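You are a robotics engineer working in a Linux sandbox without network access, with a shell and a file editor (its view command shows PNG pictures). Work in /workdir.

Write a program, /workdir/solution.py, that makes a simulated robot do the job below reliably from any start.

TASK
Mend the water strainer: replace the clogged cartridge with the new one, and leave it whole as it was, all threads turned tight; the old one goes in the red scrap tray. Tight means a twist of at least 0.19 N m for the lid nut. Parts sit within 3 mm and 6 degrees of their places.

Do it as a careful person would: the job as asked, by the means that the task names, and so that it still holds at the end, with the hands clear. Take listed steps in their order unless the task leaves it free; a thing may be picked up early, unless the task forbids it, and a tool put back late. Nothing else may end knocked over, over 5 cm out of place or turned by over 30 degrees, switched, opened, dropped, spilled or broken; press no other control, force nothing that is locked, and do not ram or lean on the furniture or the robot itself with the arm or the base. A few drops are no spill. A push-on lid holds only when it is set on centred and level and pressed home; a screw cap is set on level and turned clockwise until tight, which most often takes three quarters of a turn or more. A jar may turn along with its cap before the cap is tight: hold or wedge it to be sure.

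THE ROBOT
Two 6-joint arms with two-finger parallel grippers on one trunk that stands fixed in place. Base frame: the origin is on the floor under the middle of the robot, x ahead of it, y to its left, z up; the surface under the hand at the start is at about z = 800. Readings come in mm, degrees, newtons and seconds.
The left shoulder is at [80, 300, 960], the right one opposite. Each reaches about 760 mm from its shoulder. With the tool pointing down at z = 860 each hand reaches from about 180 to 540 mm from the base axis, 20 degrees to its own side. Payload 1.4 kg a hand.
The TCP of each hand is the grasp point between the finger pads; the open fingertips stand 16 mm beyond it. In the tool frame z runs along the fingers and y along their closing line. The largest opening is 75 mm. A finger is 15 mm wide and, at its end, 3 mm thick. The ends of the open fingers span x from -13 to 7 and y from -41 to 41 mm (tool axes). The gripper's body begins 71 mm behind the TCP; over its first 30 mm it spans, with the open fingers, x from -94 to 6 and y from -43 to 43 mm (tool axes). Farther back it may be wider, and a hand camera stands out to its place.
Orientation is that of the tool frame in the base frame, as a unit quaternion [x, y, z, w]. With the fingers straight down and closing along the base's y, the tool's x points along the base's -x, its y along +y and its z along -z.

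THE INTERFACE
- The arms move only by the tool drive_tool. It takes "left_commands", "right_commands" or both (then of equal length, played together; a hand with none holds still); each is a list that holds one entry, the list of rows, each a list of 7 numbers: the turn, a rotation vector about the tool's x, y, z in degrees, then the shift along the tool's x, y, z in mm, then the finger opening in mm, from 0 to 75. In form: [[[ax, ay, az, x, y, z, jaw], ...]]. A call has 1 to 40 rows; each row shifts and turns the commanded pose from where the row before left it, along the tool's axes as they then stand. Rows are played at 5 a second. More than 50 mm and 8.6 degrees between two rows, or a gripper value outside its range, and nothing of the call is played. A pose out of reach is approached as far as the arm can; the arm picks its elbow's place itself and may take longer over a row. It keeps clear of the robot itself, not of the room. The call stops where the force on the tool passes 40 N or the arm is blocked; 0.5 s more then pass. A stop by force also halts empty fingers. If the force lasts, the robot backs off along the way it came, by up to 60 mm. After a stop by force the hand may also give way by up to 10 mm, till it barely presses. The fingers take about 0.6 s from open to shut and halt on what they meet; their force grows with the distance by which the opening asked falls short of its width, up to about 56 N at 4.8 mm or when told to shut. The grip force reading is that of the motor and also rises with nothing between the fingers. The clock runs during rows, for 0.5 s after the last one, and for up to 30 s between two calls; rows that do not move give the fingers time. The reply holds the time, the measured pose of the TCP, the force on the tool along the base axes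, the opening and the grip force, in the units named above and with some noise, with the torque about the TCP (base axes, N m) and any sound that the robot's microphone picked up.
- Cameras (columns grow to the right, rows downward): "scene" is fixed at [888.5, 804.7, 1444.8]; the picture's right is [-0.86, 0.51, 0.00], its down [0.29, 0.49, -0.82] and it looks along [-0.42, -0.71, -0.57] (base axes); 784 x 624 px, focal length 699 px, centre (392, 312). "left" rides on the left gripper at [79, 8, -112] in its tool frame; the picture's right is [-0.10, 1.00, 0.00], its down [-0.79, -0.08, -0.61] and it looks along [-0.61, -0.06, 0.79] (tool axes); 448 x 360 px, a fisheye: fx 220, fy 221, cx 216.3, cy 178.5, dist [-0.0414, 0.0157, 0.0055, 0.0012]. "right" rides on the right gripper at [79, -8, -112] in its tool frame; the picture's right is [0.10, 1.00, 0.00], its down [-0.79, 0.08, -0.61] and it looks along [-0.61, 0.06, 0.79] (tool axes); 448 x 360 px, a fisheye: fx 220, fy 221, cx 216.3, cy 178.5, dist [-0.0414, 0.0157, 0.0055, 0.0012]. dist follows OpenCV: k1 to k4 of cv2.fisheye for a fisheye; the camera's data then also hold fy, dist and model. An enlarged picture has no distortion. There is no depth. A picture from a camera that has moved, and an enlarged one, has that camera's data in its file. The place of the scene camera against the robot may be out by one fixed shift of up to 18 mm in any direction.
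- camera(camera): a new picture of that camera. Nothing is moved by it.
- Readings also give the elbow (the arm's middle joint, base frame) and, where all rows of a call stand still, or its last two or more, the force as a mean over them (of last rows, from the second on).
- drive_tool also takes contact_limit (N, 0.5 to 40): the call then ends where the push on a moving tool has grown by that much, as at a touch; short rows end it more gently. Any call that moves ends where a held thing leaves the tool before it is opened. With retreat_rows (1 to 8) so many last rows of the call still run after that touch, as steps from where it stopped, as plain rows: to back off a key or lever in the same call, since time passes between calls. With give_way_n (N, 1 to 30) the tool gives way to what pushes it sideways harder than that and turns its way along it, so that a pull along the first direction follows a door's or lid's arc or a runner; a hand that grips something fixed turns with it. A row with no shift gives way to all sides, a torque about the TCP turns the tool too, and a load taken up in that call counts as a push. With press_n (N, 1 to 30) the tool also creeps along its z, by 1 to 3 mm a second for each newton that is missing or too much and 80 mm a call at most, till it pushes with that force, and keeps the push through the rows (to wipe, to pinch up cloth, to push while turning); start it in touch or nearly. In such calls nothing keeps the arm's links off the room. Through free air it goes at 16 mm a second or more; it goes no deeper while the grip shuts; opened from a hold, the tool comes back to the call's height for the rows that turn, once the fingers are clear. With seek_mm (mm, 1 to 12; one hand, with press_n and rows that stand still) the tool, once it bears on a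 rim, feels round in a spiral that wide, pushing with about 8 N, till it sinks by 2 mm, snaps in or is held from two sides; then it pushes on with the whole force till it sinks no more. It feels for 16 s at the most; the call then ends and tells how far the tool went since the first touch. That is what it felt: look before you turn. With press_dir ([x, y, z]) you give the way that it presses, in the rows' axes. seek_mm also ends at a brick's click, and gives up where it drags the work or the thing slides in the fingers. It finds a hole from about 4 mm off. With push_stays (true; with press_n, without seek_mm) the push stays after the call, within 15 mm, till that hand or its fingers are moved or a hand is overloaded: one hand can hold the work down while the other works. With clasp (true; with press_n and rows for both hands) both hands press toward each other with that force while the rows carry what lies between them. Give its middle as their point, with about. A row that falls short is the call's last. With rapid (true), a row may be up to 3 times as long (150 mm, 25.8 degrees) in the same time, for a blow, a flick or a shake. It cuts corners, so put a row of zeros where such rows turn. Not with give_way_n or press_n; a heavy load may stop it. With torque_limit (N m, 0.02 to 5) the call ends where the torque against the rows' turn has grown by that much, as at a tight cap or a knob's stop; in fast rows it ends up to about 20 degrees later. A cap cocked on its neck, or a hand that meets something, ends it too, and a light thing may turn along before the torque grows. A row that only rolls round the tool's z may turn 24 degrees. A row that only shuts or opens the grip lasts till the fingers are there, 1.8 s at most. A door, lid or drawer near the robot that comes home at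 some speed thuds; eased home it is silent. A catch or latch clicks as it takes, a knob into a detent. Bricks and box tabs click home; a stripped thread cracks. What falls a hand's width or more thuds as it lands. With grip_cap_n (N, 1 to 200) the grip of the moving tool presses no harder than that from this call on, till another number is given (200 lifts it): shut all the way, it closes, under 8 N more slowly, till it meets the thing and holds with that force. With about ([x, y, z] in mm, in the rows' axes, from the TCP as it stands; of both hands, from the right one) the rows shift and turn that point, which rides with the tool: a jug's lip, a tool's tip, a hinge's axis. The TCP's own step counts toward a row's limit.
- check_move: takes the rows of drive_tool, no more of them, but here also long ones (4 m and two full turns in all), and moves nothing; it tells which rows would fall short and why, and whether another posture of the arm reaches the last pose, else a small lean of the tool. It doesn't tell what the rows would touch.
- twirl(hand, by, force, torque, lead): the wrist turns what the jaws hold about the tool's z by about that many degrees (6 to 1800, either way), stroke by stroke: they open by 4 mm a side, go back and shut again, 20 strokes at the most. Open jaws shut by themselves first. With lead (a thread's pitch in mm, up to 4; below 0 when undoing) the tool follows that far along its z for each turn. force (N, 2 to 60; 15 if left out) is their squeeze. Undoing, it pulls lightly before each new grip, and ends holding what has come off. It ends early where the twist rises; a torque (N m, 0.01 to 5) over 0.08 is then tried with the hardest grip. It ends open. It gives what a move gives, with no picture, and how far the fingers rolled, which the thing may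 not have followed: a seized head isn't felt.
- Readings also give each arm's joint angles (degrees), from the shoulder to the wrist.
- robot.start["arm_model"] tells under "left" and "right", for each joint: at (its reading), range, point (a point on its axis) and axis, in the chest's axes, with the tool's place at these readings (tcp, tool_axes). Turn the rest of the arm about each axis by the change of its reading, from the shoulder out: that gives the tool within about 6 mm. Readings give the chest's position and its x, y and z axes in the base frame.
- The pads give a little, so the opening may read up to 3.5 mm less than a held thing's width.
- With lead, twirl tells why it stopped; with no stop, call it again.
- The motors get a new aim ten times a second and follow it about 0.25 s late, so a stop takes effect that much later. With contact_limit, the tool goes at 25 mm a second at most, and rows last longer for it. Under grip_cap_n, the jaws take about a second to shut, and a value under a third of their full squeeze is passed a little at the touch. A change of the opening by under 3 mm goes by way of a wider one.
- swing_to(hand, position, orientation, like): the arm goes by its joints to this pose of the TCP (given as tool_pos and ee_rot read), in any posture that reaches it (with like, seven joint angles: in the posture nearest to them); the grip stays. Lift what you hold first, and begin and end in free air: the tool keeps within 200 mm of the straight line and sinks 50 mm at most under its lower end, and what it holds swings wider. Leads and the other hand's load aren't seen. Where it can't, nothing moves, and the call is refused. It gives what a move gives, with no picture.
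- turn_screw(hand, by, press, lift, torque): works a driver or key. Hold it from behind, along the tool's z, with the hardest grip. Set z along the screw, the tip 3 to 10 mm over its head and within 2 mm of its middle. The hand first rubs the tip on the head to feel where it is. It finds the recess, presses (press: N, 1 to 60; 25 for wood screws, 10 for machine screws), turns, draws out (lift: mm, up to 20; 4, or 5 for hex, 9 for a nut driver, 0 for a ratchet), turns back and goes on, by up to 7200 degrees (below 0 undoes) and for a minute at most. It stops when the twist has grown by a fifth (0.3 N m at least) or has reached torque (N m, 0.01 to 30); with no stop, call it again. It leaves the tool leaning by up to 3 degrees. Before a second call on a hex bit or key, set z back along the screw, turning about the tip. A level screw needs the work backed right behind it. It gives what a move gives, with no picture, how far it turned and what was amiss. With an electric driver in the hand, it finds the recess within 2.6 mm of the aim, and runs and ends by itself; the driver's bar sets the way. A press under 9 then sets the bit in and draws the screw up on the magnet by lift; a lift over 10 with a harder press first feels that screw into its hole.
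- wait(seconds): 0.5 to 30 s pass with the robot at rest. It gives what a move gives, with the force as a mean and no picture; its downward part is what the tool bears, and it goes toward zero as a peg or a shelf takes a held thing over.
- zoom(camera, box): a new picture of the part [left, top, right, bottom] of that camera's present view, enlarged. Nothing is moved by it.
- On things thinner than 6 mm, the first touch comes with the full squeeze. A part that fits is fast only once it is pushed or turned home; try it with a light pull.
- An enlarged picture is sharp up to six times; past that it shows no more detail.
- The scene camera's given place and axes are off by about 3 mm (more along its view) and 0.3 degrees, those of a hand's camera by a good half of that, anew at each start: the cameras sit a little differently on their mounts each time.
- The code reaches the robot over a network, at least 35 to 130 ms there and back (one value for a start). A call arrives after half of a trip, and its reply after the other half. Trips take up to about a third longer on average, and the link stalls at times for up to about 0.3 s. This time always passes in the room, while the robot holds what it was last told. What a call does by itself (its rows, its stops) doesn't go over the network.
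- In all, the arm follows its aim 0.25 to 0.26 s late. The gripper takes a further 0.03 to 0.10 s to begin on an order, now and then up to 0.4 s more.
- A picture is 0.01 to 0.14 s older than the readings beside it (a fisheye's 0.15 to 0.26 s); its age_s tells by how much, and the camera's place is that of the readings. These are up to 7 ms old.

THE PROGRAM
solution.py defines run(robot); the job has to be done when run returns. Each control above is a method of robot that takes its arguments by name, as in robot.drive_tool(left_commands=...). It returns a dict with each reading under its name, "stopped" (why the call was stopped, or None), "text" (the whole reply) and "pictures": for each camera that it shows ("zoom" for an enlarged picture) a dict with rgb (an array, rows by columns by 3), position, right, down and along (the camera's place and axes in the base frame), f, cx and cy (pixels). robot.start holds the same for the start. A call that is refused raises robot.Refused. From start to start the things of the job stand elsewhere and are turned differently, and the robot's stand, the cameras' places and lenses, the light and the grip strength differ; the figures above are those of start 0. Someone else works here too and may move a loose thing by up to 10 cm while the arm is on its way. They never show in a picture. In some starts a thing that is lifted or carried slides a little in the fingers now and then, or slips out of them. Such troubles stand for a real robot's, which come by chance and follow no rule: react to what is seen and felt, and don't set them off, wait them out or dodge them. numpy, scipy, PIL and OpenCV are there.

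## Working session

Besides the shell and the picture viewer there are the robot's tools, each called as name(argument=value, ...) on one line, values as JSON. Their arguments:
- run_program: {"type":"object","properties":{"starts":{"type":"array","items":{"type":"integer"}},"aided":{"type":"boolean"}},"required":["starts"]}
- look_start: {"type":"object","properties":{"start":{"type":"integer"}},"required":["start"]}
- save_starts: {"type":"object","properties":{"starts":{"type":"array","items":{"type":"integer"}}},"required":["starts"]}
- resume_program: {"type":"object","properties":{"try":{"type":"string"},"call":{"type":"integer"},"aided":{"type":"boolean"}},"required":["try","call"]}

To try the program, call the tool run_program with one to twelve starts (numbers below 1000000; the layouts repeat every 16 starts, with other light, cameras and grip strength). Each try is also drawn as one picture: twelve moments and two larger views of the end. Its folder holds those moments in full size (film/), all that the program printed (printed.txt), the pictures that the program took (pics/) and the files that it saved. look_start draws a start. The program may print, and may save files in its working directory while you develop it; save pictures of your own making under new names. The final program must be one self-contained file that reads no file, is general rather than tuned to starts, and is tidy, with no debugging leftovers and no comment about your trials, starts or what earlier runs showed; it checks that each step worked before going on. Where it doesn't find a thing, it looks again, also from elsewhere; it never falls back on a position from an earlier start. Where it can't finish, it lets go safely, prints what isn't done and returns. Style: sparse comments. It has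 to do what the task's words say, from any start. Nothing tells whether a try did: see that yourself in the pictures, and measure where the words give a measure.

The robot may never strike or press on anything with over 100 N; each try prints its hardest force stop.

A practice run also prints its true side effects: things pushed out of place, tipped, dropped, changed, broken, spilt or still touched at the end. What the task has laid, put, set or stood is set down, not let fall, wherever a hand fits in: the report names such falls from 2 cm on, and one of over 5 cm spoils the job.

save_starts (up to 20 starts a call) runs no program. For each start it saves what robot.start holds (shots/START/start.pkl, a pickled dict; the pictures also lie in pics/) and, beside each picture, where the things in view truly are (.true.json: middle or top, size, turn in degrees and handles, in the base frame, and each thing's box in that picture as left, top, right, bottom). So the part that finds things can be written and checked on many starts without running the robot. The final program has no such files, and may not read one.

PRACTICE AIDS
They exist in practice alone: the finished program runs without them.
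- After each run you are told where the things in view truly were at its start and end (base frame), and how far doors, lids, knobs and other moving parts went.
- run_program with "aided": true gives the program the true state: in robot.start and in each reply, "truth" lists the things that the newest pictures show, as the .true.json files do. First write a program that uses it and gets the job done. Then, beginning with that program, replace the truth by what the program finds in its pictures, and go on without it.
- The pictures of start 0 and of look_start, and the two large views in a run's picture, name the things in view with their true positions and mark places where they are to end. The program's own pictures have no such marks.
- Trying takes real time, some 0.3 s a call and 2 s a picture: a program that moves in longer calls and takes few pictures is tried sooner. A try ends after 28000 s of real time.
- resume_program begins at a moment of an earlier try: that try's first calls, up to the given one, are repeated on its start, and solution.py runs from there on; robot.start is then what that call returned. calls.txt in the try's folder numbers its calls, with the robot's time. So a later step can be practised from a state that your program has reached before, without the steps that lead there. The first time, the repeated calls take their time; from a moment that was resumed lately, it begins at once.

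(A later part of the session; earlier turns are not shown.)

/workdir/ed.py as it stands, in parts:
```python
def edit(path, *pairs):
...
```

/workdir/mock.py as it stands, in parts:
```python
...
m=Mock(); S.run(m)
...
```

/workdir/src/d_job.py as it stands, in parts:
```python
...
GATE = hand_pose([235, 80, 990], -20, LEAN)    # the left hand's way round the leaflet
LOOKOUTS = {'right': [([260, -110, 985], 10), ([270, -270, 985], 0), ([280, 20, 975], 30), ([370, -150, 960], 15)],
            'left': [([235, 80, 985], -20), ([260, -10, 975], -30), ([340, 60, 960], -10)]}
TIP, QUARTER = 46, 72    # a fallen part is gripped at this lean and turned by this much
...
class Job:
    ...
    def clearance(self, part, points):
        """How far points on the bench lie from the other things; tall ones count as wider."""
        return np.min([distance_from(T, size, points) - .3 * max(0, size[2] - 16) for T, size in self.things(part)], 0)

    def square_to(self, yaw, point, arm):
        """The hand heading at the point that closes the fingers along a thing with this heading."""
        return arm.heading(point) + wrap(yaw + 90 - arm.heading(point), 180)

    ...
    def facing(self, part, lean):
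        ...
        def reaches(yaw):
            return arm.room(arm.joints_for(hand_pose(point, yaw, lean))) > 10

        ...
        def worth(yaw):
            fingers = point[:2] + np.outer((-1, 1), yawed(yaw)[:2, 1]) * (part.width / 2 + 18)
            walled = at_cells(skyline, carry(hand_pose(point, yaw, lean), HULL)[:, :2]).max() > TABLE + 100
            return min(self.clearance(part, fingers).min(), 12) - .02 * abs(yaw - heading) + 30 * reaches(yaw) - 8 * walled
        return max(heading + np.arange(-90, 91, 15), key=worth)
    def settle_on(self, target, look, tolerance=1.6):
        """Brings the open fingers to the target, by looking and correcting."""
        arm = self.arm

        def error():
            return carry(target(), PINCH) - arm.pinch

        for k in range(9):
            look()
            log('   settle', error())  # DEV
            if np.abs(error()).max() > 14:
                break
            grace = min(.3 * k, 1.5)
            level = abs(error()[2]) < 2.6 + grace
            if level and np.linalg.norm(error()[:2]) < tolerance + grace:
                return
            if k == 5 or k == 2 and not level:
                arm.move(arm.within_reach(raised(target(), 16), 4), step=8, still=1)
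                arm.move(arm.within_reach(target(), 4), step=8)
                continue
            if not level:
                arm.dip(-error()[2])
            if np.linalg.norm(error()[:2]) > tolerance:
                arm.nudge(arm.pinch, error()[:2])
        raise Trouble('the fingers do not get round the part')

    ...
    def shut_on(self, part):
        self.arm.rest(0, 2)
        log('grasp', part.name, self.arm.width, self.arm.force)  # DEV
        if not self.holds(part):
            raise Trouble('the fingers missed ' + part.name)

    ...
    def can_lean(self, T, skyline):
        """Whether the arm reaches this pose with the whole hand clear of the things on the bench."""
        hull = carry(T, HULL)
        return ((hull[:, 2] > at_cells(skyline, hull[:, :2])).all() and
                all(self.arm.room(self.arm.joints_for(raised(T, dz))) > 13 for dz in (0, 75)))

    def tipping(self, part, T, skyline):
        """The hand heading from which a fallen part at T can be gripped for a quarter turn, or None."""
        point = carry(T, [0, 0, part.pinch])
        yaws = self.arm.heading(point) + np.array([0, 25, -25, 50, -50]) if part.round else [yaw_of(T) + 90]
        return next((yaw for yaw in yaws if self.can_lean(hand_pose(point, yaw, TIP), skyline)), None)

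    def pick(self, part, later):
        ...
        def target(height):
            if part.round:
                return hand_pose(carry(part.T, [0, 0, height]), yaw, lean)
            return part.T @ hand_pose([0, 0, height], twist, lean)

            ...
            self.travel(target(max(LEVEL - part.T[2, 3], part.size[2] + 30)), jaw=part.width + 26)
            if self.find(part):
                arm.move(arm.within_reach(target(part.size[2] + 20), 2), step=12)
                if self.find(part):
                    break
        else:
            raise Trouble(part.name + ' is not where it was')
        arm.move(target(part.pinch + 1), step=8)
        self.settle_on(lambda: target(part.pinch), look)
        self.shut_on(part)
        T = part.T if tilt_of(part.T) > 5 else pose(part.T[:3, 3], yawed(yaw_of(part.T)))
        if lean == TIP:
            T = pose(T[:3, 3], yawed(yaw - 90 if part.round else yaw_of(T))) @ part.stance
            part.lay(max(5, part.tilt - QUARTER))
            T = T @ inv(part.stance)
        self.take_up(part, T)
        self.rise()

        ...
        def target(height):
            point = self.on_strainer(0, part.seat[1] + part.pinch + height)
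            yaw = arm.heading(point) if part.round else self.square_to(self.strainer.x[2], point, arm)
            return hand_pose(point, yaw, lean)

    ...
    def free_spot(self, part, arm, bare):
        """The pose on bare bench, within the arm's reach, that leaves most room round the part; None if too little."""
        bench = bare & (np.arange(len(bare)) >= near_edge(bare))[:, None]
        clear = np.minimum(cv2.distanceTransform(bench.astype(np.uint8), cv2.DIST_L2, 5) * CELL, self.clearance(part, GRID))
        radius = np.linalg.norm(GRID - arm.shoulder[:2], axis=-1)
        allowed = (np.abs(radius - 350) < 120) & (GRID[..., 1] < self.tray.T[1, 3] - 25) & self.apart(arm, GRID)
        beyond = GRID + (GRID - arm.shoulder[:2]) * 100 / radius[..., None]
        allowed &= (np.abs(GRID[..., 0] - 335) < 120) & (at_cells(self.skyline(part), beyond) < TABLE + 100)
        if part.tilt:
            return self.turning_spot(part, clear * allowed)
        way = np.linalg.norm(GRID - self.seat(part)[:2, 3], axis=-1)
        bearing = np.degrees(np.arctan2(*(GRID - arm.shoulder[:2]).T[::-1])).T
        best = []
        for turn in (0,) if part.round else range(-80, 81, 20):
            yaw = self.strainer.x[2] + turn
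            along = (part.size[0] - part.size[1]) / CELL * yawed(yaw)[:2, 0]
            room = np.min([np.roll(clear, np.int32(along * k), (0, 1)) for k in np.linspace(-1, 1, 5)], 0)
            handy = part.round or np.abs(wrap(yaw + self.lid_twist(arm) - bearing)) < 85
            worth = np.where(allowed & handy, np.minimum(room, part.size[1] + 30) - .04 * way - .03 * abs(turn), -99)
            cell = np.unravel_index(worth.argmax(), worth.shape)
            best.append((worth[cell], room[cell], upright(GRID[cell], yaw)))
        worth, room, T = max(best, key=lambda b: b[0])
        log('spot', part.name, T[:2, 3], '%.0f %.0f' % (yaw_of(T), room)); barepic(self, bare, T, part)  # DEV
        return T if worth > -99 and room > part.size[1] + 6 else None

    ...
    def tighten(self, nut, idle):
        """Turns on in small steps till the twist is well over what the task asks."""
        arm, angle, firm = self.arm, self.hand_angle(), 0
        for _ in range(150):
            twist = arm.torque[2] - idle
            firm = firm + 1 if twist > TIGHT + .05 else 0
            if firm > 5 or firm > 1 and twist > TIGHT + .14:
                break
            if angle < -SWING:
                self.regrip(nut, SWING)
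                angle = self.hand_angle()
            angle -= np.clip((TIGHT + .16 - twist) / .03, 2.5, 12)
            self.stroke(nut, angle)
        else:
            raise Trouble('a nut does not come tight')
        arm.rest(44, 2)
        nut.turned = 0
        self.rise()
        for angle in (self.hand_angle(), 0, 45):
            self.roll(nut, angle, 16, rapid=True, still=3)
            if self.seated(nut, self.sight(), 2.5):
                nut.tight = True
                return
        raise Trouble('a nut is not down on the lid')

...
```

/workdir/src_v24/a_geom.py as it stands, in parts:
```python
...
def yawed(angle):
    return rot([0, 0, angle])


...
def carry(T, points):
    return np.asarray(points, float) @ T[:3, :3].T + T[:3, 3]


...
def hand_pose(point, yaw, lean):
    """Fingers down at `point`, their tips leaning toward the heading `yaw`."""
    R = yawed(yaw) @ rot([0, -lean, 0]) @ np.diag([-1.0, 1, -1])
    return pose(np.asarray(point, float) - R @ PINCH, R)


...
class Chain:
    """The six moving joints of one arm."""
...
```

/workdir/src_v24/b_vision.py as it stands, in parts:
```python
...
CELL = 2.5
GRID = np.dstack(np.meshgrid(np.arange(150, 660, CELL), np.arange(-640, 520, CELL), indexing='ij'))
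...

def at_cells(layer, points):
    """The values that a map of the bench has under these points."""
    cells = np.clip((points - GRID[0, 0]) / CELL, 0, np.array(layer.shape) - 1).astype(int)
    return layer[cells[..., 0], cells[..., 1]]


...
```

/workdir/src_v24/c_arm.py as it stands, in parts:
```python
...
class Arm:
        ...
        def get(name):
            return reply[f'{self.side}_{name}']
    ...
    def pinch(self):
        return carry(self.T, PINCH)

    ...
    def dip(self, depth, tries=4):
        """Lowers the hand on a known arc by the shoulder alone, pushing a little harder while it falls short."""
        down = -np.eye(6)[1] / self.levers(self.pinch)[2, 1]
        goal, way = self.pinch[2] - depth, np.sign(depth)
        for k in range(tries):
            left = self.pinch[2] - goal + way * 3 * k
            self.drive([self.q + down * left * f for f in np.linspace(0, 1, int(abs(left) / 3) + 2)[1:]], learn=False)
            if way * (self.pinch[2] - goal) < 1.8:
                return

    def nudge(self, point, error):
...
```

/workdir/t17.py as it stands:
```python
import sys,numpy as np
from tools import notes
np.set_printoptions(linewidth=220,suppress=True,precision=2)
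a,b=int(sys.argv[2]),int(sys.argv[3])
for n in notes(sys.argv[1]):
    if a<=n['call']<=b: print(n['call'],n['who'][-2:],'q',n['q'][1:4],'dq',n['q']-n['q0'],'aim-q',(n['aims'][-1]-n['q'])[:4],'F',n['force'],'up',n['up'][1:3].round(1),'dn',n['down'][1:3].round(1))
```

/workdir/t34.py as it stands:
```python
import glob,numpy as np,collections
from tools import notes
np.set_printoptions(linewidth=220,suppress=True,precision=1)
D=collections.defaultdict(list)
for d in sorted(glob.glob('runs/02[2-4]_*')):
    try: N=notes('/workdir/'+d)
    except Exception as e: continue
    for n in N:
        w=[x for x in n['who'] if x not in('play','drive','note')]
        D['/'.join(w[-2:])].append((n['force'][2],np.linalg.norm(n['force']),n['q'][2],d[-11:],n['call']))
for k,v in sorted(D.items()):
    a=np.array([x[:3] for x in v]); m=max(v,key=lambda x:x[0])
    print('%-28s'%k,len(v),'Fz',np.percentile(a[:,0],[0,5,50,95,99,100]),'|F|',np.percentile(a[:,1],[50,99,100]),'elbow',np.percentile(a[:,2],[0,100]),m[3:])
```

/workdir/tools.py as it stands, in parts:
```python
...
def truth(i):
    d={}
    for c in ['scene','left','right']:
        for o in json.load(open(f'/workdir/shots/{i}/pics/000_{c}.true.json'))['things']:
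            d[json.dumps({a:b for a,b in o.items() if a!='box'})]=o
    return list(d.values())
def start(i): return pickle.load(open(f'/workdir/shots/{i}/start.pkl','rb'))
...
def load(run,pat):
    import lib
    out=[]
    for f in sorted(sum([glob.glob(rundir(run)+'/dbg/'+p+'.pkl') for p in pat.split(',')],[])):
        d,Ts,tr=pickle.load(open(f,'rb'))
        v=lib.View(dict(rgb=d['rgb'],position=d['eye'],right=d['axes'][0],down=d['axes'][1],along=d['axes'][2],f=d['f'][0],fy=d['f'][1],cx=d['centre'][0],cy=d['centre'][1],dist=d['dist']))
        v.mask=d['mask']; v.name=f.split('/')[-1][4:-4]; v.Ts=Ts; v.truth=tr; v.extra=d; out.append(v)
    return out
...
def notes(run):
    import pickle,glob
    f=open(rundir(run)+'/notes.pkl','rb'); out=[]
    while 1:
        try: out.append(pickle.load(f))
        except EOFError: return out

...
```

```bash
cd /workdir; sed -i 's/02\[2-4\]_/025_/' t34.py; python3 t34.py
```

```text
clear_start/move             16 Fz [0.6 0.9 1.7 2.5 2.7 2.7] |F| [2.2 3.3 3.3] elbow [112.9 114.2] ('025_start60', 2)
come_free/rest               31 Fz [-2.  -1.6 -0.3  4.3  9.3 10.2] |F| [ 1.3 10.9 12.2] elbow [ 53.1 155.3] ('025_start61', 631)
f/rest                       12 Fz [-1.9 -1.6  0.1  0.5  0.6  0.7] |F| [1.2 5.7 5.8] elbow [ 53.5 150.9] ('025_start60', 375)
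leave/dip                    3 Fz [ 1.4  2.2  9.3 10.8 10.9 11. ] |F| [10.7 11.1 11.2] elbow [ 98.9 101.7] ('025_start62', 166)
pick/move                    156 Fz [-1.1  1.1  1.7  2.3 29.5 32.5] |F| [ 1.9 34.4 37.9] elbow [ 31.4 153.7] ('025_start61', 683)
regrip/rest                  35 Fz [-1.2 -0.8  0.3  1.2  1.7  1.9] |F| [1.5 4.  4.1] elbow [59.8 73.1] ('025_start60', 149)
release/rest                 112 Fz [-1.6 -0.9  0.6  2.6  3.7  4.5] |F| [1.6 4.9 5.3] elbow [ 65.5 135.1] ('025_start62', 167)
rise/move                    154 Fz [-4.2 -3.1 -2.3 -1.4 -1.   1.3] |F| [2.4 8.1 8.4] elbow [ 42.3 145.4] ('025_start53', 338)
roll/swivel                  90 Fz [-1.  -0.7  0.1  2.3  3.4  4.6] |F| [1.4 6.  6.2] elbow [59.8 73.2] ('025_start51', 174)
set_down/dip                 54 Fz [ 3.3  3.7  5.1 16.5 17.8 18.4] |F| [ 5.7 21.  21.8] elbow [ 65.5 118.9] ('025_start61', 215)
set_down/move                55 Fz [ 1.4  1.4  3.3  6.9 11.  13.4] |F| [ 3.4 11.3 13.9] elbow [ 65.9 135.2] ('025_start61', 212)
set_down/rest                53 Fz [-1.1 -1.  -0.3  1.   1.2  1.3] |F| [1.3 3.4 3.8] elbow [ 57.4 124.7] ('025_start48', 39)
settle_on/dip                74 Fz [-1.9 -0.8 23.7 31.  32.7 33.4] |F| [27.6 39.3 39.6] elbow [ 50.  154.9] ('025_start61', 702)
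settle_on/move               11 Fz [-3.1 -2.9  0.5 29.8 30.5 30.7] |F| [ 5.1 35.3 35.5] elbow [ 58.3 155.3] ('025_start61', 697)
settle_on/nudge              57 Fz [-1.2 -0.9  0.5 11.8 13.  13. ] |F| [ 2.3 14.1 14.2] elbow [ 57.9 155.3] ('025_start61', 622)
shut_on/rest                 99 Fz [-1.2 -0.6  0.2  1.9  2.7  3.1] |F| [1.2 4.7 5. ] elbow [ 50.3 153.5] ('025_start61', 741)
stow/move                    43 Fz [-3.1 -2.9  1.5  2.5  2.6  2.7] |F| [2.9 4.  4. ] elbow [112.4 117.2] ('025_start61', 401)
straddle/move                5 Fz [-1.1 -0.6  1.3  1.8  1.8  1.8] |F| [1.9 6.9 7.1] elbow [60.2 73.4] ('025_start60', 125)
travel/move                  563 Fz [-3.2 -2.5 -0.1  1.8  2.1  2.3] |F| [3.9 7.  7.5] elbow [ 31.8 150.9] ('025_start61', 198)
use/move                     18 Fz [-3.3 -3.  -2.  -1.5 -1.4 -1.4] |F| [3.5 4.7 4.7] elbow [ 95.3 100.5] ('025_start61', 874)
```

```bash
cd /workdir; python3 t17.py 025_start61 670 705 | cut -c1-200; grep -n "^\[6[6-9][0-9]|" runs/025_start61/out.txt | cut -c1-170 | head -30; ls runs/025_start61/film runs/025_start61/dbg | grep -E "^[0-9]+_68[0-9]_.*jpg|png" | head -40
```

```text
670 ['settle_on', 'nudge'] q [ -2.97 153.88 -14.1 ] dq [-0.16 -1.09 -0.04  0.27  0.04  0.02] aim-q [0.11 1.46 0.83 0.52] F [-4.9 -1.6 10.8] up [1.6 1.2] dn [-0.8 -1. ]
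672 ['move', 'drive'] q [ -5.35 153.42 -10.03] dq [ 4.14 -2.38 -0.46  4.06  7.67  0.36] aim-q [ 0.37 -0.5  -1.14  1.01] F [ 0.8 -1.2 -2.7] up [1.6 1.2] dn [-0.8 -1. ]
674 ['come_free', 'rest'] q [ -5.71 154.81 -12.3 ] dq [ 0.01 -0.1  -0.01  0.12  0.11 -0.03] aim-q [-0.06  0.47  0.07 -0.27] F [ 2.2 -0.5 -0.4] up [1.6 1.2] dn [-0.8 -1. ]
675 ['move', 'drive'] q [-17.77 145.36  10.44] dq [  0.13 -12.06  -9.45  22.74   0.21   0.15] aim-q [-0.03 -0.22 -1.32 -0.26] F [ 0.9 -0.9 -2.7] up [1.6 1.2] dn [-0.8 -1. ]
679 ['move', 'drive'] q [-14.76 144.31   8.76] dq [ 0.63  2.91 -0.99 -2.    1.89  0.15] aim-q [ 0.64  0.76 -1.25 -1.03] F [-3.34 -1.1  -0.88] up [1.6 1.2] dn [-0.8 -1. ]
681 ['move', 'drive'] q [ -6.59 152.02  -6.78] dq [  0.41   8.17   7.71 -15.54  -0.86   0.25] aim-q [ 0.51  0.88  0.94 -1.41] F [ 0.11 -1.19  2.63] up [1.3 1.2] dn [-0.8 -1. ]
683 ['move', 'drive'] q [ -3.78 153.48 -10.83] dq [-0.08  2.81  1.46 -4.05  0.3  -0.08] aim-q [ 0.03  4.64  1.64 -6.29] F [-19.19  -3.25  32.54] up [1.2 1.1] dn [-0.8 -1. ]
685 ['dip', 'drive'] q [ -3.83 153.36 -10.52] dq [-0.16 -0.04 -0.12  0.31 -0.36 -0.14] aim-q [ 0.11  4.36  0.23 -0.48] F [-15.54  -2.42  23.96] up [1.4 1.3] dn [-0.8 -1. ]
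686 ['dip', 'drive'] q [ -3.51 153.16 -10.43] dq [-0.37  0.31 -0.19  0.08 -0.64 -0.01] aim-q [ 0.32  4.63  0.42 -0.26] F [-16.71  -3.21  26.46] up [1.4 1.3] dn [-0.8 -1. ]
687 ['dip', 'drive'] q [ -3.32 152.99 -10.32] dq [-0.3   0.2  -0.17  0.12 -0.48 -0.  ] aim-q [ 0.26  5.22  0.59 -0.29] F [-17.13  -3.29  28.33] up [1.4 1.3] dn [-0.8 -1. ]
688 ['dip', 'drive'] q [ -2.91 152.71 -10.23] dq [-0.23  0.41 -0.28  0.08 -0.44  0.05] aim-q [ 0.18  5.55  0.88 -0.26] F [-18.84  -3.95  30.9 ] up [1.4 1.3] dn [-0.8 -1. ]
690 ['dip', 'drive'] q [ -2.96 152.62 -10.08] dq [-0.42 -0.06 -0.09  0.15 -0.7  -0.16] aim-q [ 0.37  4.19  0.97 -0.32] F [-13.58  -2.42  23.73] up [1.4 1.3] dn [-0.8 -1. ]
691 ['dip', 'drive'] q [ -2.78 152.63 -10.28] dq [-0.28  0.19  0.02 -0.2  -0.57  0.05] aim-q [0.24 4.66 0.95 0.03] F [-14.5   -3.66  26.07] up [1.4 1.3] dn [-0.8 -1. ]
692 ['dip', 'drive'] q [ -2.51 152.5  -10.3 ] dq [-0.27  0.27 -0.14 -0.02 -0.46  0.02] aim-q [ 0.23  5.03  1.09 -0.15] F [-15.57  -3.73  27.52] up [1.4 1.3] dn [-0.8 -1. ]
693 ['dip', 'drive'] q [ -2.23 152.53 -10.59] dq [-0.78  0.28  0.03 -0.29 -1.29 -0.07] aim-q [0.74 5.51 1.06 0.11] F [-17.09  -4.    30.31] up [1.4 1.3] dn [-0.8 -1. ]
694 ['settle_on', 'nudge'] q [ -3.35 152.31  -9.98] dq [-0.15 -1.12 -0.21  0.61 -0.2  -0.04] aim-q [ 0.11  1.42  1.27 -0.03] F [-3.6 -1.2 11. ] up [1.4 1.3] dn [-0.8 -1. ]
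696 ['move', 'drive'] q [ -5.49 154.02 -11.12] dq [ 2.88 -2.14  1.71 -1.14  4.95  0.42] aim-q [ 0.56 -0.78  0.68  0.98] F [ 2.  -0.6  0.5] up [1.4 1.3] dn [-0.8 -1. ]
697 ['move', 'drive'] q [ -4.3  155.05 -13.48] dq [-0.27  1.19  1.03 -2.36  0.01 -0.03] aim-q [ 0.27  4.25  1.35 -3.82] F [-17.62  -2.83  30.73] up [1.4 1.3] dn [-0.8 -1. ]
699 ['dip', 'drive'] q [ -4.13 154.9  -13.35] dq [-0.06  0.17 -0.16  0.13 -0.3  -0.07] aim-q [ 0.01  4.42  0.26 -0.38] F [-18.39  -3.05  26.11] up [1.7 1.3] dn [-0.8 -1. ]
700 ['dip', 'drive'] q [ -3.77 154.37 -12.72] dq [-0.06  0.36 -0.53  0.64 -0.26  0.04] aim-q [ 0.01  4.74  0.79 -0.88] F [-19.51  -3.32  28.62] up [1.7 1.3] dn [-0.8 -1. ]
701 ['dip', 'drive'] q [ -3.54 154.32 -12.81] dq [-0.3   0.24 -0.05 -0.09 -0.63 -0.06] aim-q [ 0.25  5.42  0.84 -0.15] F [-18.95  -3.9   31.09] up [1.7 1.3] dn [-0.8 -1. ]
702 ['dip', 'drive'] q [ -3.29 154.3  -13.04] dq [-0.7   0.25 -0.02 -0.23 -1.18 -0.13] aim-q [ 0.66  5.84  0.86 -0.02] F [-20.72  -4.44  33.42] up [1.7 1.3] dn [-0.8 -1. ]
704 ['dip', 'drive'] q [ -3.29 154.27 -13.11] dq [-0.18  0.   -0.04 -0.07 -0.44 -0.01] aim-q [ 0.14  4.34  0.89 -0.17] F [-15.3   -3.66  25.97] up [1.7 1.3] dn [-0.8 -1. ]
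705 ['dip', 'drive'] q [ -3.12 154.17 -13.07] dq [-0.58  0.17 -0.09  0.04 -0.95  0.03] aim-q [ 0.53  4.86  0.99 -0.28] F [-16.59  -3.8   27.77] up [1.7 1.3] dn [-0.8 -1. ]
560:[664|943]    nudge [10.7  9.4  0. ] [ -2.5 -11.2  -1.5   5.1  -2.3   0. ] [10.1 13.5  4.8] [-16.5  -6.8  -6.9]
561:[665|943]    examine a nut 180 0.70 [ 1.  -0.5 -1.  -0.1 -0.1  0. ] [ 361.7 -303.7  799. ] -160
562:[665|943]    settle [ -4.8  -1.6 -12.9]
563:[670|954]    nudge [11. 12.  0.] [ -1.6 -10.9  -0.4   2.7   0.4   0.2] [13.4 13.5  4.8] [-16.5  -6.8  -6.9]
564:[671|954]    examine a nut 180 0.69 [ 0.3 -0.  -0.9 -0.2 -0.2 -0. ] [ 362.1 -303.7  799.1] -160
565:[671|954]    settle [ -5.7  -1.5 -12. ]
566:[673|957] STOP stopped in row 6 (right hand): the force on the tool passed its limit at 42 N (the readings are from after the stop); the commanded pose is now the mea
578:[673|957] TROUBLE Trouble('a move was stopped') play:675 < drive:689 < move:701 < settle_on:1280 < pick:1356 < fetch:1370 < f:1849
579:[678|961] seek 0.79 [477.1  69.5 794.8] -122.6 1.5 ner body [472, 77, 830] y-120 t0
580:[678|961] choose right 10 50.5 3
581:[678|961] pick a nut 180 38 0
582:[680|963]    examine a nut 180 0.61 0.37 0.41 0.73 [ 0.8  1.5 -0.6  0.1 -0.2  0. ] [ 362.8 -302.2  799.4] -160 lid nut [374, -291, 808] y-52 t180 | lid nut [500, 126,
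583:[682|966]    examine a nut 180 0.65 0.33 0.36 0.79 [ 3.1 -0.1 -1.  -0.1 -0.  -0. ] [ 365.9 -302.3  799. ] -160 lid nut [374, -291, 808] y-52 t180 | lid nut [500, 126,
584:[684|969]    examine a nut 180 0.71 [-5.9 -0.7 -4.   0.1  0.1 -0. ] [ 360. -303.  796.] -160
585:[684|969]    settle [  0.5  -0.6 -13.8]
586:[689|979]    examine a nut 180 0.69 [-1.3  0.6 -4.8 -0.   0.3 -0. ] [ 358.7 -302.4  795.2] -160
587:[689|979]    settle [ -1.7  -0.6 -12.9]
588:[694|991]    nudge [7.5 5.2 0. ] [ -1.5 -11.2  -2.1   6.1  -2.   -0.4] [14.  13.5  4.8] [-16.5  -6.8  -6.9]
589:[695|991]    examine a nut 180 0.71 [ 2.  -0.3  0.1 -0.  -0.1 -0. ] [ 360.7 -302.8  800.1] -160
590:[695|991]    settle [ -2.4  -0.6 -11.7]
591:[698|993]    examine a nut 180 0.69 [-1.  -0.5 -4.2  0.   0.2 -0. ] [ 359.7 -303.3  795.8] -160
592:[698|993]    settle [ -0.3  -0.5 -14. ]
397_680_ex.jpg
398_682_ex.jpg
399_684_ex.jpg
400_689_ex.jpg
00_0s.png
01_41s.png
02_94s.png
03_144s.png
04_204s.png
05_329s.png
06_452s.png
07_698s.png
08_819s.png
09_960s.png
10_1183s.png
11_1357s.png
```

View /workdir/runs/025_start61/film/09_960s.png

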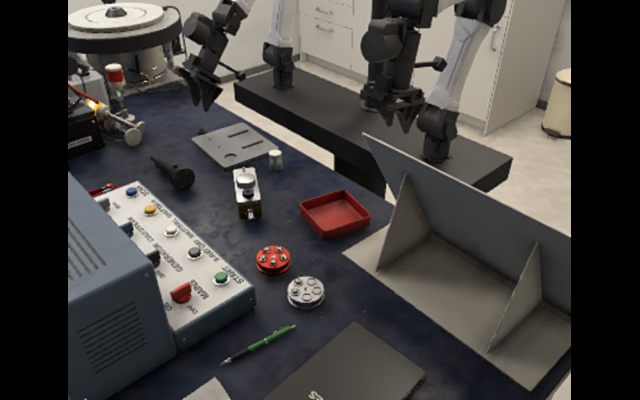

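```bash
cd /workdir; cat src/a_geom.py src/b_vision.py src/c_arm.py > lib.py; cat > t35.py <<'E'
import numpy as np,lib,cv2
from lib import *
from tools import *
np.set_printoptions(linewidth=220,suppress=True,precision=1)
for o in truth(13): print(o['name'],o['centre'],o['size'],o.get('yaw'))
ch=Chain(start(13),'right')
print(ch.points,ch.axes,ch.low,ch.high,ch.q0,ch.tool)
for n in notes('025_start61'):
    if n['call'] in (681,683,697): 
        T=n['read']; print(n['call'],n['q'],T[:3,3],'cam',carry(T,[79,-8,-112]),n['torque']*100,n['force'])
v=load('025_start61','*_684_ex')[0]
for k,o in v.truth.items():
    if k!='nuts': print(k,np.round(o['centre']),o.get('yaw'),o.get('tilt'),o['size'])
im=cv2.imread('runs/025_start61/film/09_960s.png'); cv2.imwrite('v/a.png',cv2.resize(im[0:200,140:520],None,fx=3,fy=3,interpolation=cv2.INTER_CUBIC))
E
python3 t35.py
```

```text
strainer body [472.0, 77.0, 830.0] [200.0, 52.0, 61.0] -120.0
new cartridge [392.0, -111.0, 831.0] [32.0, 32.0, 50.0] -97.0
strainer lid [472.0, 77.0, 854.0] [140.0, 52.0, 24.0] -120.0
lid nut [500.0, 126.0, 858.0] [25.0, 25.0, 16.0] -120.0
lid nut [444.0, 29.0, 858.0] [25.0, 25.0, 16.0] -120.0Traceback (most recent call last):
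  File "/workdir/t35.py", line 5, in <module>
    for o in truth(13): print(o['name'],o['centre'],o['size'],o.get('yaw'))
                                        ~^^^^^^^^^^
KeyError: 'centre'
```

View /workdir/v/a.png

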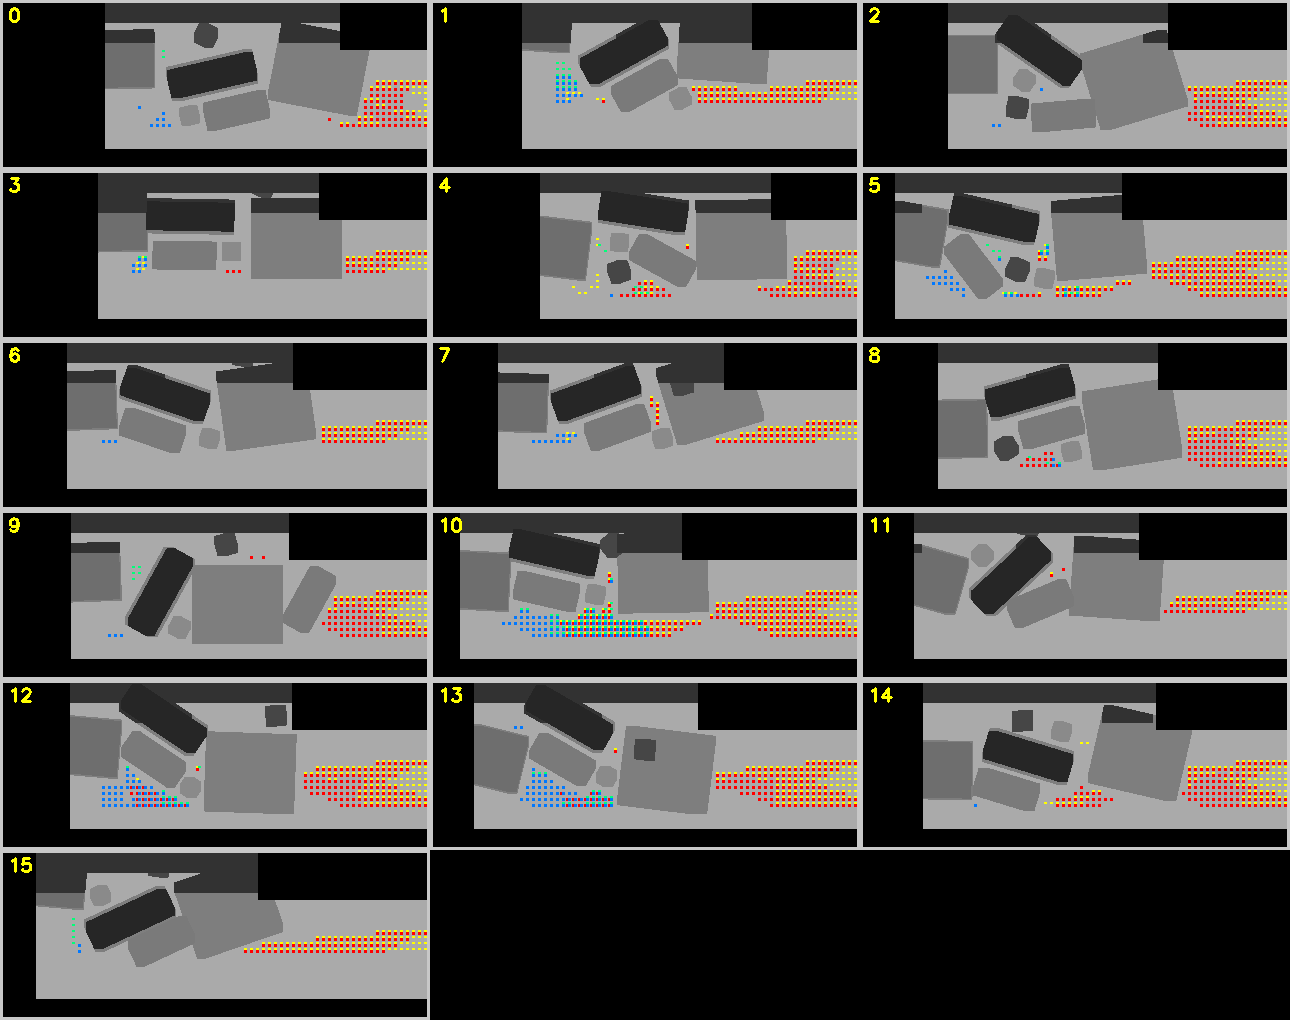

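```bash
cd /workdir; sed -i "s/for o in truth(13): print(o\['name'\],o\['centre'\],o\['size'\],o.get('yaw'))/for o in truth(13): print(o['name'],o.get('centre',o.get('top')),o.get('size'),o.get('yaw'))/; s/if k!='nuts': print(k,np.round(o\['centre'\]),o.get('yaw'),o.get('tilt'),o\['size'\])/if k!='nuts': print(k,o.get('centre'),o.get('yaw'),o.get('tilt'))/" t35.py; python3 t35.py
```

```text
strainer body [472.0, 77.0, 830.0] [200.0, 52.0, 61.0] -120.0
new cartridge [392.0, -111.0, 831.0] [32.0, 32.0, 50.0] -97.0
strainer lid [472.0, 77.0, 854.0] [140.0, 52.0, 24.0] -120.0
lid nut [500.0, 126.0, 858.0] [25.0, 25.0, 16.0] -120.0
lid nut [444.0, 29.0, 858.0] [25.0, 25.0, 16.0] -120.0
red scrap tray [369.0, 265.0, 804.0] [108.0, 108.0] -104.0
spares board [340.0, -165.0, 810.0] [200.0, 170.0, 20.0] -97.0
left shutter lamp [552.0, -373.0, 885.0] [50.0, 50.0, 171.0] -90.0
x-ray lamp [514.0, -450.0, 885.0] [50.0, 50.0, 171.0] -90.0
scrap tray [369.0, 265.0, 815.0] [120.0, 120.0, 30.0] -104.0
right shutter lamp [499.0, -526.0, 885.0] [50.0, 50.0, 171.0] -90.0
tool head [555.0, -154.0, 825.0] [66.0, 57.0, 185.0] 147.0
left mirror knob [640.0, -387.0, 1039.0] None None
white sample pin [540.0, 284.0, 831.0] [12.0, 12.0, 18.0] -90.0
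yellow sample pin [548.0, 307.0, 831.0] [12.0, 12.0, 18.0] -90.0
red sample pin [560.0, 269.0, 831.0] [12.0, 12.0, 18.0] -90.0
[[  60.1 -300.   918.9]
 [  80.1 -299.9  959.8]
 [ 198.3 -299.2 1195.9]
 [ 440.2 -297.7 1124.4]
 [ 480.  -297.5 1050.6]
 [ 440.7 -298.1 1015.1]] [[ 0.  0.  1.]
 [-0.  1.  0.]
 [-0.  1.  0.]
 [-0.  1.  0.]
 [-1. -0. -0.]
 [ 0. -0. -1.]] [-148.  -88.    2.  -88.    2. -118.] [173. 118. 175.  88. 178. 118.] [ 0.3 26.6 93.6 59.5 90.6 -0.6] [[  -1.    -0.     0.   397.4]
 [  -0.     1.    -0.  -300.2]
 [  -0.    -0.    -1.   883.9]
 [   0.     0.     0.     1. ]]
681 [  1.8  -6.6 152.   -6.8  89.6   1.7] [ 363.5 -288.3  845.3] cam [ 230.3 -298.9  877. ] [-7.  7.  3.] [ 0.1 -1.2  2.6]
683 [  1.7  -3.8 153.5 -10.8  89.9   1.6] [ 362.6 -289.7  832.4] cam [ 229.5 -299.6  864.7] [75. 42. 50.] [-19.2  -3.2  32.5]
697 [  1.3  -4.3 155.1 -13.5  89.7   1.7] [ 362.7 -291.   832.6] cam [ 228.7 -300.4  861.1] [75. 39. 49.] [-17.6  -2.8  30.7]
strainer body [472.0, 77.0, 830.0] -120.0 0
new cartridge [334.0, 8.0, 825.0] 71.0 0
strainer lid [472.0, 77.0, 854.0] -120.0 0
lid nut [374.0, -291.0, 808.0] -52.0 180
red scrap tray None -104.0 None
spares board [347.0, -163.0, 810.0] -95.0 0
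left shutter lamp [556.0, -443.0, 823.0] 9.0 91
x-ray lamp [556.0, -458.0, 852.0] -134.0 70
right shutter lamp [499.0, -526.0, 885.0] -90.0 0
tool head [555.0, -154.0, 825.0] 147.0 83
scrap tray [369.0, 265.0, 815.0] -104.0 0
left mirror knob [640.0, -387.0, 1039.0] None None
white sample pin [540.0, 284.0, 831.0] -90.0 0
red sample pin [560.0, 269.0, 831.0] -90.0 0
yellow sample pin [548.0, 307.0, 831.0] -90.0 0
red sample puck [560.0, 290.0, 812.0] -90.0 0
blue sample pin [580.0, 284.0, 831.0] -90.0 0
strainer leaflet [344.0, 570.0, 933.0] -91.0 0
green sample pin [570.0, 379.0, 831.0] -90.0 0
right shutter button [688.0, 40.0, 863.0] None None
scan button [688.0, -50.0, 863.0] None None
left shutter button [688.0, 130.0, 863.0] None None
small spot lamp [548.0, -665.0, 943.0] -90.0 0
right mirror knob [645.0, -603.0, 1033.0] None None
```

```bash
cd /workdir; cat ed.py; cat > p1.py <<'E'
from ed import edit
edit('c_arm.py',
"            if way * (self.pinch[2] - goal) < 1.8:\n                return\n",
"            if way * (self.pinch[2] - goal) < 1.8 or way * self.force[2] > 18:\n                return\n")
edit('d_job.py',
"([280, 20, 975], 30), ([370, -150, 960], 15)],",
"([280, 20, 975], 30), ([370, -150, 960], 15),\n                      ([260, -420, 975], -15)],",
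("    def square_to(self", "    def square_to(self"),
'''    def fingers(self, part, point, yaw):
        """Where the open fingers come down beside the part."""
        return point[:2] + np.outer((-1, 1), yawed(yaw)[:2, 1]) * (part.width / 2 + 18)

    def finger_room(self, part, point, yaw):
        """How far the fingers keep from other things; in a low grip, also from all that is not bare bench."""
        fingers = self.fingers(part, point, yaw)
        room = self.clearance(part, fingers)
        return (np.minimum(room, at_cells(inside(self.bare), fingers)) if part.pinch < 30 else room).min()

''',
"            fingers = point[:2] + np.outer((-1, 1), yawed(yaw)[:2, 1]) * (part.width / 2 + 18)\n            walled",
"            walled",
"return min(self.clearance(part, fingers).min(), 12) - .02 * abs(yaw - heading) + 30 * reaches(yaw) - 8 * walled",
"return min(self.finger_room(part, point, yaw), 12) - .02 * abs(yaw - heading) + 30 * reaches(yaw) - 8 * walled",
"        return next((yaw for yaw in yaws if self.can_lean(hand_pose(point, yaw, TIP), skyline)), None)",
"        return next((yaw for yaw in yaws if self.can_lean(hand_pose(point, yaw, TIP), skyline) and\n                     self.finger_room(part, point, yaw) > 8), None)",
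"        arm = self.arm\n\n        def error():",
"        arm, bumps = self.arm, 0\n\n        def error():",
"""            if k == 5 or k == 2 and not level:
""","""            bearing = not level and arm.force[2] > 14
            bumps += bearing
            if bumps > 2:
                break
            if k == 5 or bearing or k == 2 and not level:
""",
"""        self.settle_on(lambda: target(part.pinch), look)
        self.shut_on(part)
        T = part.T if""","""        try:
            self.settle_on(lambda: target(part.pinch), look)
        except Trouble:
            for finger in self.fingers(part, part.T[:3, 3], yaw) if arm.force[2] > 8 else ():
                self.bare &= np.linalg.norm(GRID - finger, axis=-1) > 5
            raise
        self.shut_on(part)
        T = part.T if""",
"np.minimum(cv2.distanceTransform(bench.astype(np.uint8), cv2.DIST_L2, 5) * CELL, self.clearance(part, GRID))",
"np.minimum(inside(bench), self.clearance(part, GRID))",
"                nut.tight = True\n                return\n",
"                nut.tight = True\n                return print('A nut is down on the lid, tight at %.2f N m.' % twist)\n")
edit('b_vision.py',
("def at_cells(","def at_cells("),'''def inside(mask):
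    """How far each cell lies from the nearest one outside the mask."""
    return cv2.distanceTransform(mask.astype(np.uint8), cv2.DIST_L2, 5) * CELL


''')
E
python3 p1.py; grep -n "def fingers" -B3 -A18 src/d_job.py | head -40; grep -n "def inside" -B3 -A10 src/b_vision.py; cat mock.py | head -120
```

```text
def edit(path, *pairs):
    s = open('/workdir/src/' + path).read()
    for old, new in zip(pairs[::2], pairs[1::2]):
        if isinstance(old, tuple):
            a = s.index(old[0]); old = s[a:s.index(old[1], a + 1)] if old[1] else s[a:]
        assert s.count(old) == 1, (s.count(old), old)
        s = s.replace(old, new)
    open('/workdir/src/' + path, 'w').write(s)
import sys, os, importlib.util, numpy as np, cv2
from tools import truth, start
N=int(sys.argv[1]); os.makedirs('/tmp/mock/%d'%N,exist_ok=True); os.chdir('/tmp/mock/%d'%N); os.system('rm -rf dbg')
spec=importlib.util.spec_from_file_location('sol',os.environ.get('SOL','/workdir/solution.py')); S=importlib.util.module_from_spec(spec); spec.loader.exec_module(S)
from scipy.spatial.transform import Rotation
globals().update({k:v for k,v in S.__dict__.items() if not k.startswith('__') and k not in('start','truth')})
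rng=np.random.default_rng(N)
if len(sys.argv)<3: S.shot=lambda *a:None
class Mock:
    class Refused(Exception): pass
    def __init__(s):
        s.start=start(N); s.t=0; tr={o['name']:o for o in truth(N)+truth((N+16)%32)}; s.tr=tr; tr.setdefault('scrap tray',dict(centre=[405,155],yaw=-90))
        def P(n,z): o=tr[n]; return pose([*o['centre'][:2],z],yawed(o['yaw']))
        s.B=P('strainer body',800); s.tray=P('scrap tray',800); s.board=P('spares board',800) if 'spares board' in tr else pose([400,-400,800])
        s.parts={'lid':raised(s.B,42),'old':raised(s.B,8),'new':P('new cartridge',800),1:s.B@pose([56,0,50]),-1:s.B@pose([-56,0,50])}
        s.thread={1:[1,0.],-1:[-1,0.]}
        s.A={}
        for side in('left','right'):
            a=Arm(s,side); a.cmd=a.read.copy(); a.bias=rng.normal(0,1,6)*[.7,.7,1,2,2,2]; a.part=None; a.cam=dict(s.start['pictures'][side]); a.cam0=a.read.copy(); a.cap=200; a.tz=0; s.A[side]=a
        s.worst=99; n=int(os.environ.get('SLIP',0)); s.slips={k:n for k in s.parts}; s.moves=dict(s.slips)
    def support(s,k,T):
        p=carry(inv(s.B),T[:3,3])
        if k in(1,-1) and abs(abs(p[0])-56)<14 and abs(p[1])<14: return 854 if np.hypot(abs(p[0])-56,p[1])<3 else 861
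        if k=='lid' and np.hypot(*p[:2])<20: return 842 if np.hypot(*p[:2])<4 else 861
        if k in('new','old') and np.hypot(*p[:2])<20: return 808 if np.hypot(*p[:2])<4 or p[2]<35 else 842
        return 804 if np.linalg.norm(T[:2,3]-s.tray[:2,3])<50 else 800
    def reply(s):
        r={'t':s.t,'stopped':None,'text':''}
        for side,a in s.A.items():
            T=a.chain.forward(a.q); r.update({side+'_tool_pos':T[:3,3],side+'_ee_rot':Rotation.from_matrix(T[:3,:3]).as_quat(),side+'_joint angles':list(np.insert(a.q,2,0)),side+'_grip_width':a.width,side+'_ft_force':[0,0,0],side+'_ft_torque':[0,0,a.tz]})
        return r
    def swing_to(s,hand,position,orientation,like=None):
        s.A[hand].cmd=pose(position,Rotation.from_quat(orientation).as_matrix()); return s.reply()
    def drive_tool(s,rapid=False,grip_cap_n=None,torque_limit=None,**k):
        (key,(rows,)),=k.items(); a=s.A[key.split('_')[0]]; assert len(rows)<=40; a.cap=grip_cap_n or a.cap; text=''
        W={'lid':(18,43.8),'old':(45,31),'new':(45,31),1:(11,23.5),-1:(11,23.5)}
        for r in rows:
            assert 0<=r[6]<=75 and np.linalg.norm(r[3:6])<=50*(1+2*rapid) and np.linalg.norm(r[:3])<=8.6*(1+2*rapid)
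            a.cmd=a.cmd@pose(r[3:6],rot(r[:3])); aim=a.chain.inverse(a.cmd,a.q); s.t+=.2
            if aim is None or (aim<a.chain.low).any() or (aim>a.chain.high).any(): print('OUT OF REACH',aim); text='out of reach'; continue
            before=a.T; q0=a.q; a.q=np.clip(a.q,aim-FRICTION*1.1,aim+FRICTION*1.1); a.tz=0
            if a.part is not None and r[6]>W[a.part][1]:
                T=s.parts[a.part]; k=a.part
                if k not in s.thread:
                    z=s.support(k,T); p=carry(inv(s.B),T[:3,3])
                    if T[2,3]-z>4: print('FALL',k,T[2,3]-z)
                    s.parts[k]=pose([*T[:2,3],z],yawed(yaw_of(T)))
                    if z==854: s.thread[k]=[np.sign(p[0]),1440.]; s.parts[k]=s.B@pose([56*np.sign(p[0]),0,54])
                    if z in(842,808): s.parts[k]=raised(s.B,z-800)
                a.part=None
            if a.part is None and r[6]==0:
                for k,T in s.parts.items():
                    if np.linalg.norm(carry(T,[0,0,W[k][0]])-a.pinch)<6.5 and not(k in('old','new') and np.linalg.norm(gap(s.parts['lid'],raised(s.B,42))[:3])<5): a.part=k; a.grip=inv(a.T)@T
            a.width=r[6] if a.part is None else W[a.part][1]
            k=a.part
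            if k in s.thread:
                th=s.thread[k]; d=wrap(yaw_of(a.T)-yaw_of(before)); lim=-10-(min(a.cap,56)/56*.6)/.02; th[1]=min(max(th[1]+d,min(lim,th[1])),1440)
                if d<=.05: a.tz=.06+max(0,-10-th[1])*.02
                s.parts[k]=s.B@pose([56*th[0],0,50+max(0,th[1])/360])
                if a.pinch[2]-(s.parts[k][2,3]+12)>4:
                    if th[1]>=1440: del s.thread[k]; a.grip=inv(before)@pose(s.parts[k][:3,3])
                    else: a.q[1:3]=q0[1:3]
                elif a.pinch[2]<s.parts[k][2,3]+9: a.q[1:3]=q0[1:3]
            elif k is not None:
                for _ in range(2):
                    T=a.T@a.grip; z=s.support(k,T)
                    if T[2,3]<z: a.q[1]+=(z-T[2,3])/a.levers(T[:3,3])[2,1]
                s.parts[k]=a.T@a.grip
            if a.part is not None and a.part not in s.thread and s.slips.get(a.part,0)>0 and rng.random()<.06:
                k=a.part; T=s.parts[k]; p=carry(inv(s.B),T[:3,3])
                if T[2,3]>830 and (abs(p[0])>150 or abs(p[1])>70) and (k=='old' or np.linalg.norm(T[:2,3]-s.tray[:2,3])>110):
                    s.slips[k]-=1; s.parts[k]=pose([*(T[:2,3]+rng.normal(0,10,2)),s.support(k,T)],yawed(yaw_of(T)+rng.normal(0,15))); a.part=None; a.width=0; print('SLIP',k,S.CALLS[0])
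                    a.cmd=a.chain.forward(a.q); r=s.reply(); r['stopped']='left the tool'; return r
            for k,T in s.parts.items():
                if s.moves.get(k,0)>0 and a.part is None and T[2,3]<803 and np.linalg.norm(T[:2,3]-a.pinch[:2])<120 and rng.random()<.02:
                    S2=shifted(T,[*rng.uniform(-70,70,2),0]); p=carry(inv(s.B),S2[:3,3]); m=60*(k=='lid')
                    if S2[0,3]>250+m and(abs(p[0])>120+m or abs(p[1])>50+m) and np.linalg.norm(S2[:2,3]-s.tray[:2,3])>100+m and all(np.linalg.norm(S2[:2,3]-O[:2,3])>40+60*('lid' in(k,j)) for j,O in s.parts.items() if j!=k):
                        s.moves[k]-=1; s.parts[k]=S2; print('MOVE',k,S.CALLS[0])
            if a.side=='left':
                H=carry(a.T,[[x,y,z] for x,y,z in[(0,41,16),(0,-41,16),(-94,70,-71),(-94,-70,-71),(6,70,-71),(6,-70,-71),(100,25,-112),(100,-25,-112),(-140,0,-230)]])
                L=s.tr.get('strainer leaflet')
                if L and s.t>12:
                    d=np.max([s.tray[1,3]+78-H[:,1],L['centre'][0]-96+np.maximum(H[:,2]-800,0)*.505-H[:,0],H[:,2]-1065],0).min(); s.worst=min(s.worst,d)
        s.t+=.6; r=s.reply(); r['text']=text; return r
    def picture(s,side,box=None):
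        a=s.A[side]; c=dict(a.cam); M=a.chain.forward(a.q)@inv(a.cam0); ax=np.array([c['right'],c['down'],c['along']])@M[:3,:3].T; c['position']=carry(M,c['position'])
        size=(360,448)
        if box is not None:
            u=(np.array([box[0]+box[2],box[1]+box[3]])/2-[c['cx'],c['cy']])/c['f']; t=np.linalg.norm(u)+1e-9
            d=np.r_[u/t*np.sin(t),np.cos(t)]@ax; r=np.cross(ax[1],d); r/=np.linalg.norm(r); ax=np.array([r,np.cross(d,r),d])
            size=(500,500); f=250/np.tan((box[2]-box[0])/2/c['f']); c=dict(position=c['position'],f=f,cx=250,cy=250)
        c['right'],c['down'],c['along']=ax; c['rgb']=np.zeros((*size,3),np.uint8)
        v=View(c,a.T@inv(a.chain.forward(a.q))); im=np.full((*size,3),(170,165,155),np.uint8)
        def poly(P,col,hull=True):
            if ((P-v.eye)@v.axes[2]).min()<5 and hull: return
            P=P[(P-v.eye)@v.axes[2]>5]
            if len(P)<3: return
            u=np.int32(np.clip(v.project(P)-.5,-2e4,2e4)*16); cv2.fillPoly(im,[cv2.convexHull(u) if hull else u],col,cv2.LINE_AA,4)
        def prism(T,sol,side,top):
            a_,b_=(carry(T,outline(sol,z,1.5)[0]) for z in sol[5:7]); poly(np.vstack([a_,b_]),side); poly(b_,top)
        for x in range(235,800,95):
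            for y in range(-700,600,100): poly(carry(pose([x+47.5,y,800]),outline((0,0,48.5,51,.1,0,0),0,20)[0]),(45,55,95),False)
        prism(s.board,(0,0,100,85,8,0,6),(90,90,90),(150,150,150)); prism(s.tray,(0,0,60,60,9,0,30),(170,30,30),(200,40,40))
        prism(s.B,BODY,(110,85,20),(210,165,45))
        def studs(z):
            for e in(1,-1): prism(s.B,disc(56*e,3,z,61),(220,220,225),(150,150,160))
        studs(42)
        def key(k): return s.parts[k][2,3]+{'old':-30,'new':-30}.get(k,0)*(s.parts[k][2,3]<842)
        for k in sorted(s.parts,key=key):
            T=s.parts[k]
            if k=='lid':
                prism(T,lid_solids(0)[0],(75,75,85),(175,175,180))
                for e in(1,-1): prism(T,disc(56*e,3.7,7.8,7.8),(30,30,30),(30,30,30))
                prism(T,lid_solids(0)[1],(110,110,115),(200,200,205))
            elif k in(1,-1):
                prism(T,knurl(0,0),(15,15,17),(70,70,72)); prism(T,disc(0,11.2,16,16),(38,38,42),(38,38,42)); prism(T,disc(0,3.2,15.06,15.06),(5,5,5),(5,5,5))
            else:
                z=max(2,842-T[2,3]) if np.linalg.norm(T[:2,3]-s.B[:2,3])<6 else 2
                prism(T,disc(0,15.7,z,49.5),*([(100,58,30),(190,125,80)] if k=='old' else[(195,190,185),(250,250,250)]))
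        c['rgb']=np.clip(im+rng.normal(0,1.5,im.shape),0,255).astype(np.uint8); s.t+=.1Traceback (most recent call last):
  File "/workdir/p1.py", line 5, in <module>
    edit('d_job.py',
    ~~~~^^^^^^^^^^^^
    "([280, 20, 975], 30), ([370, -150, 960], 15)],",
    ^^^^^^^^^^^^^^^^^^^^^^^^^^^^^^^^^^^^^^^^^^^^^^^^^
    ...<40 lines>...
    "                nut.tight = True\n                return\n",
    ^^^^^^^^^^^^^^^^^^^^^^^^^^^^^^^^^^^^^^^^^^^^^^^^^^^^^^^^^^^^^
    "                nut.tight = True\n                return print('A nut is down on the lid, tight at %.2f N m.' % twist)\n")
    ^^^^^^^^^^^^^^^^^^^^^^^^^^^^^^^^^^^^^^^^^^^^^^^^^^^^^^^^^^^^^^^^^^^^^^^^^^^^^^^^^^^^^^^^^^^^^^^^^^^^^^^^^^^^^^^^^^^^^^^^^^^
  File "/workdir/ed.py", line 5, in edit
    a = s.index(old[0]); old = s[a:s.index(old[1], a + 1)] if old[1] else s[a:]
                                   ~~~~~~~^^^^^^^^^^^^^^^
ValueError: substring not found
```

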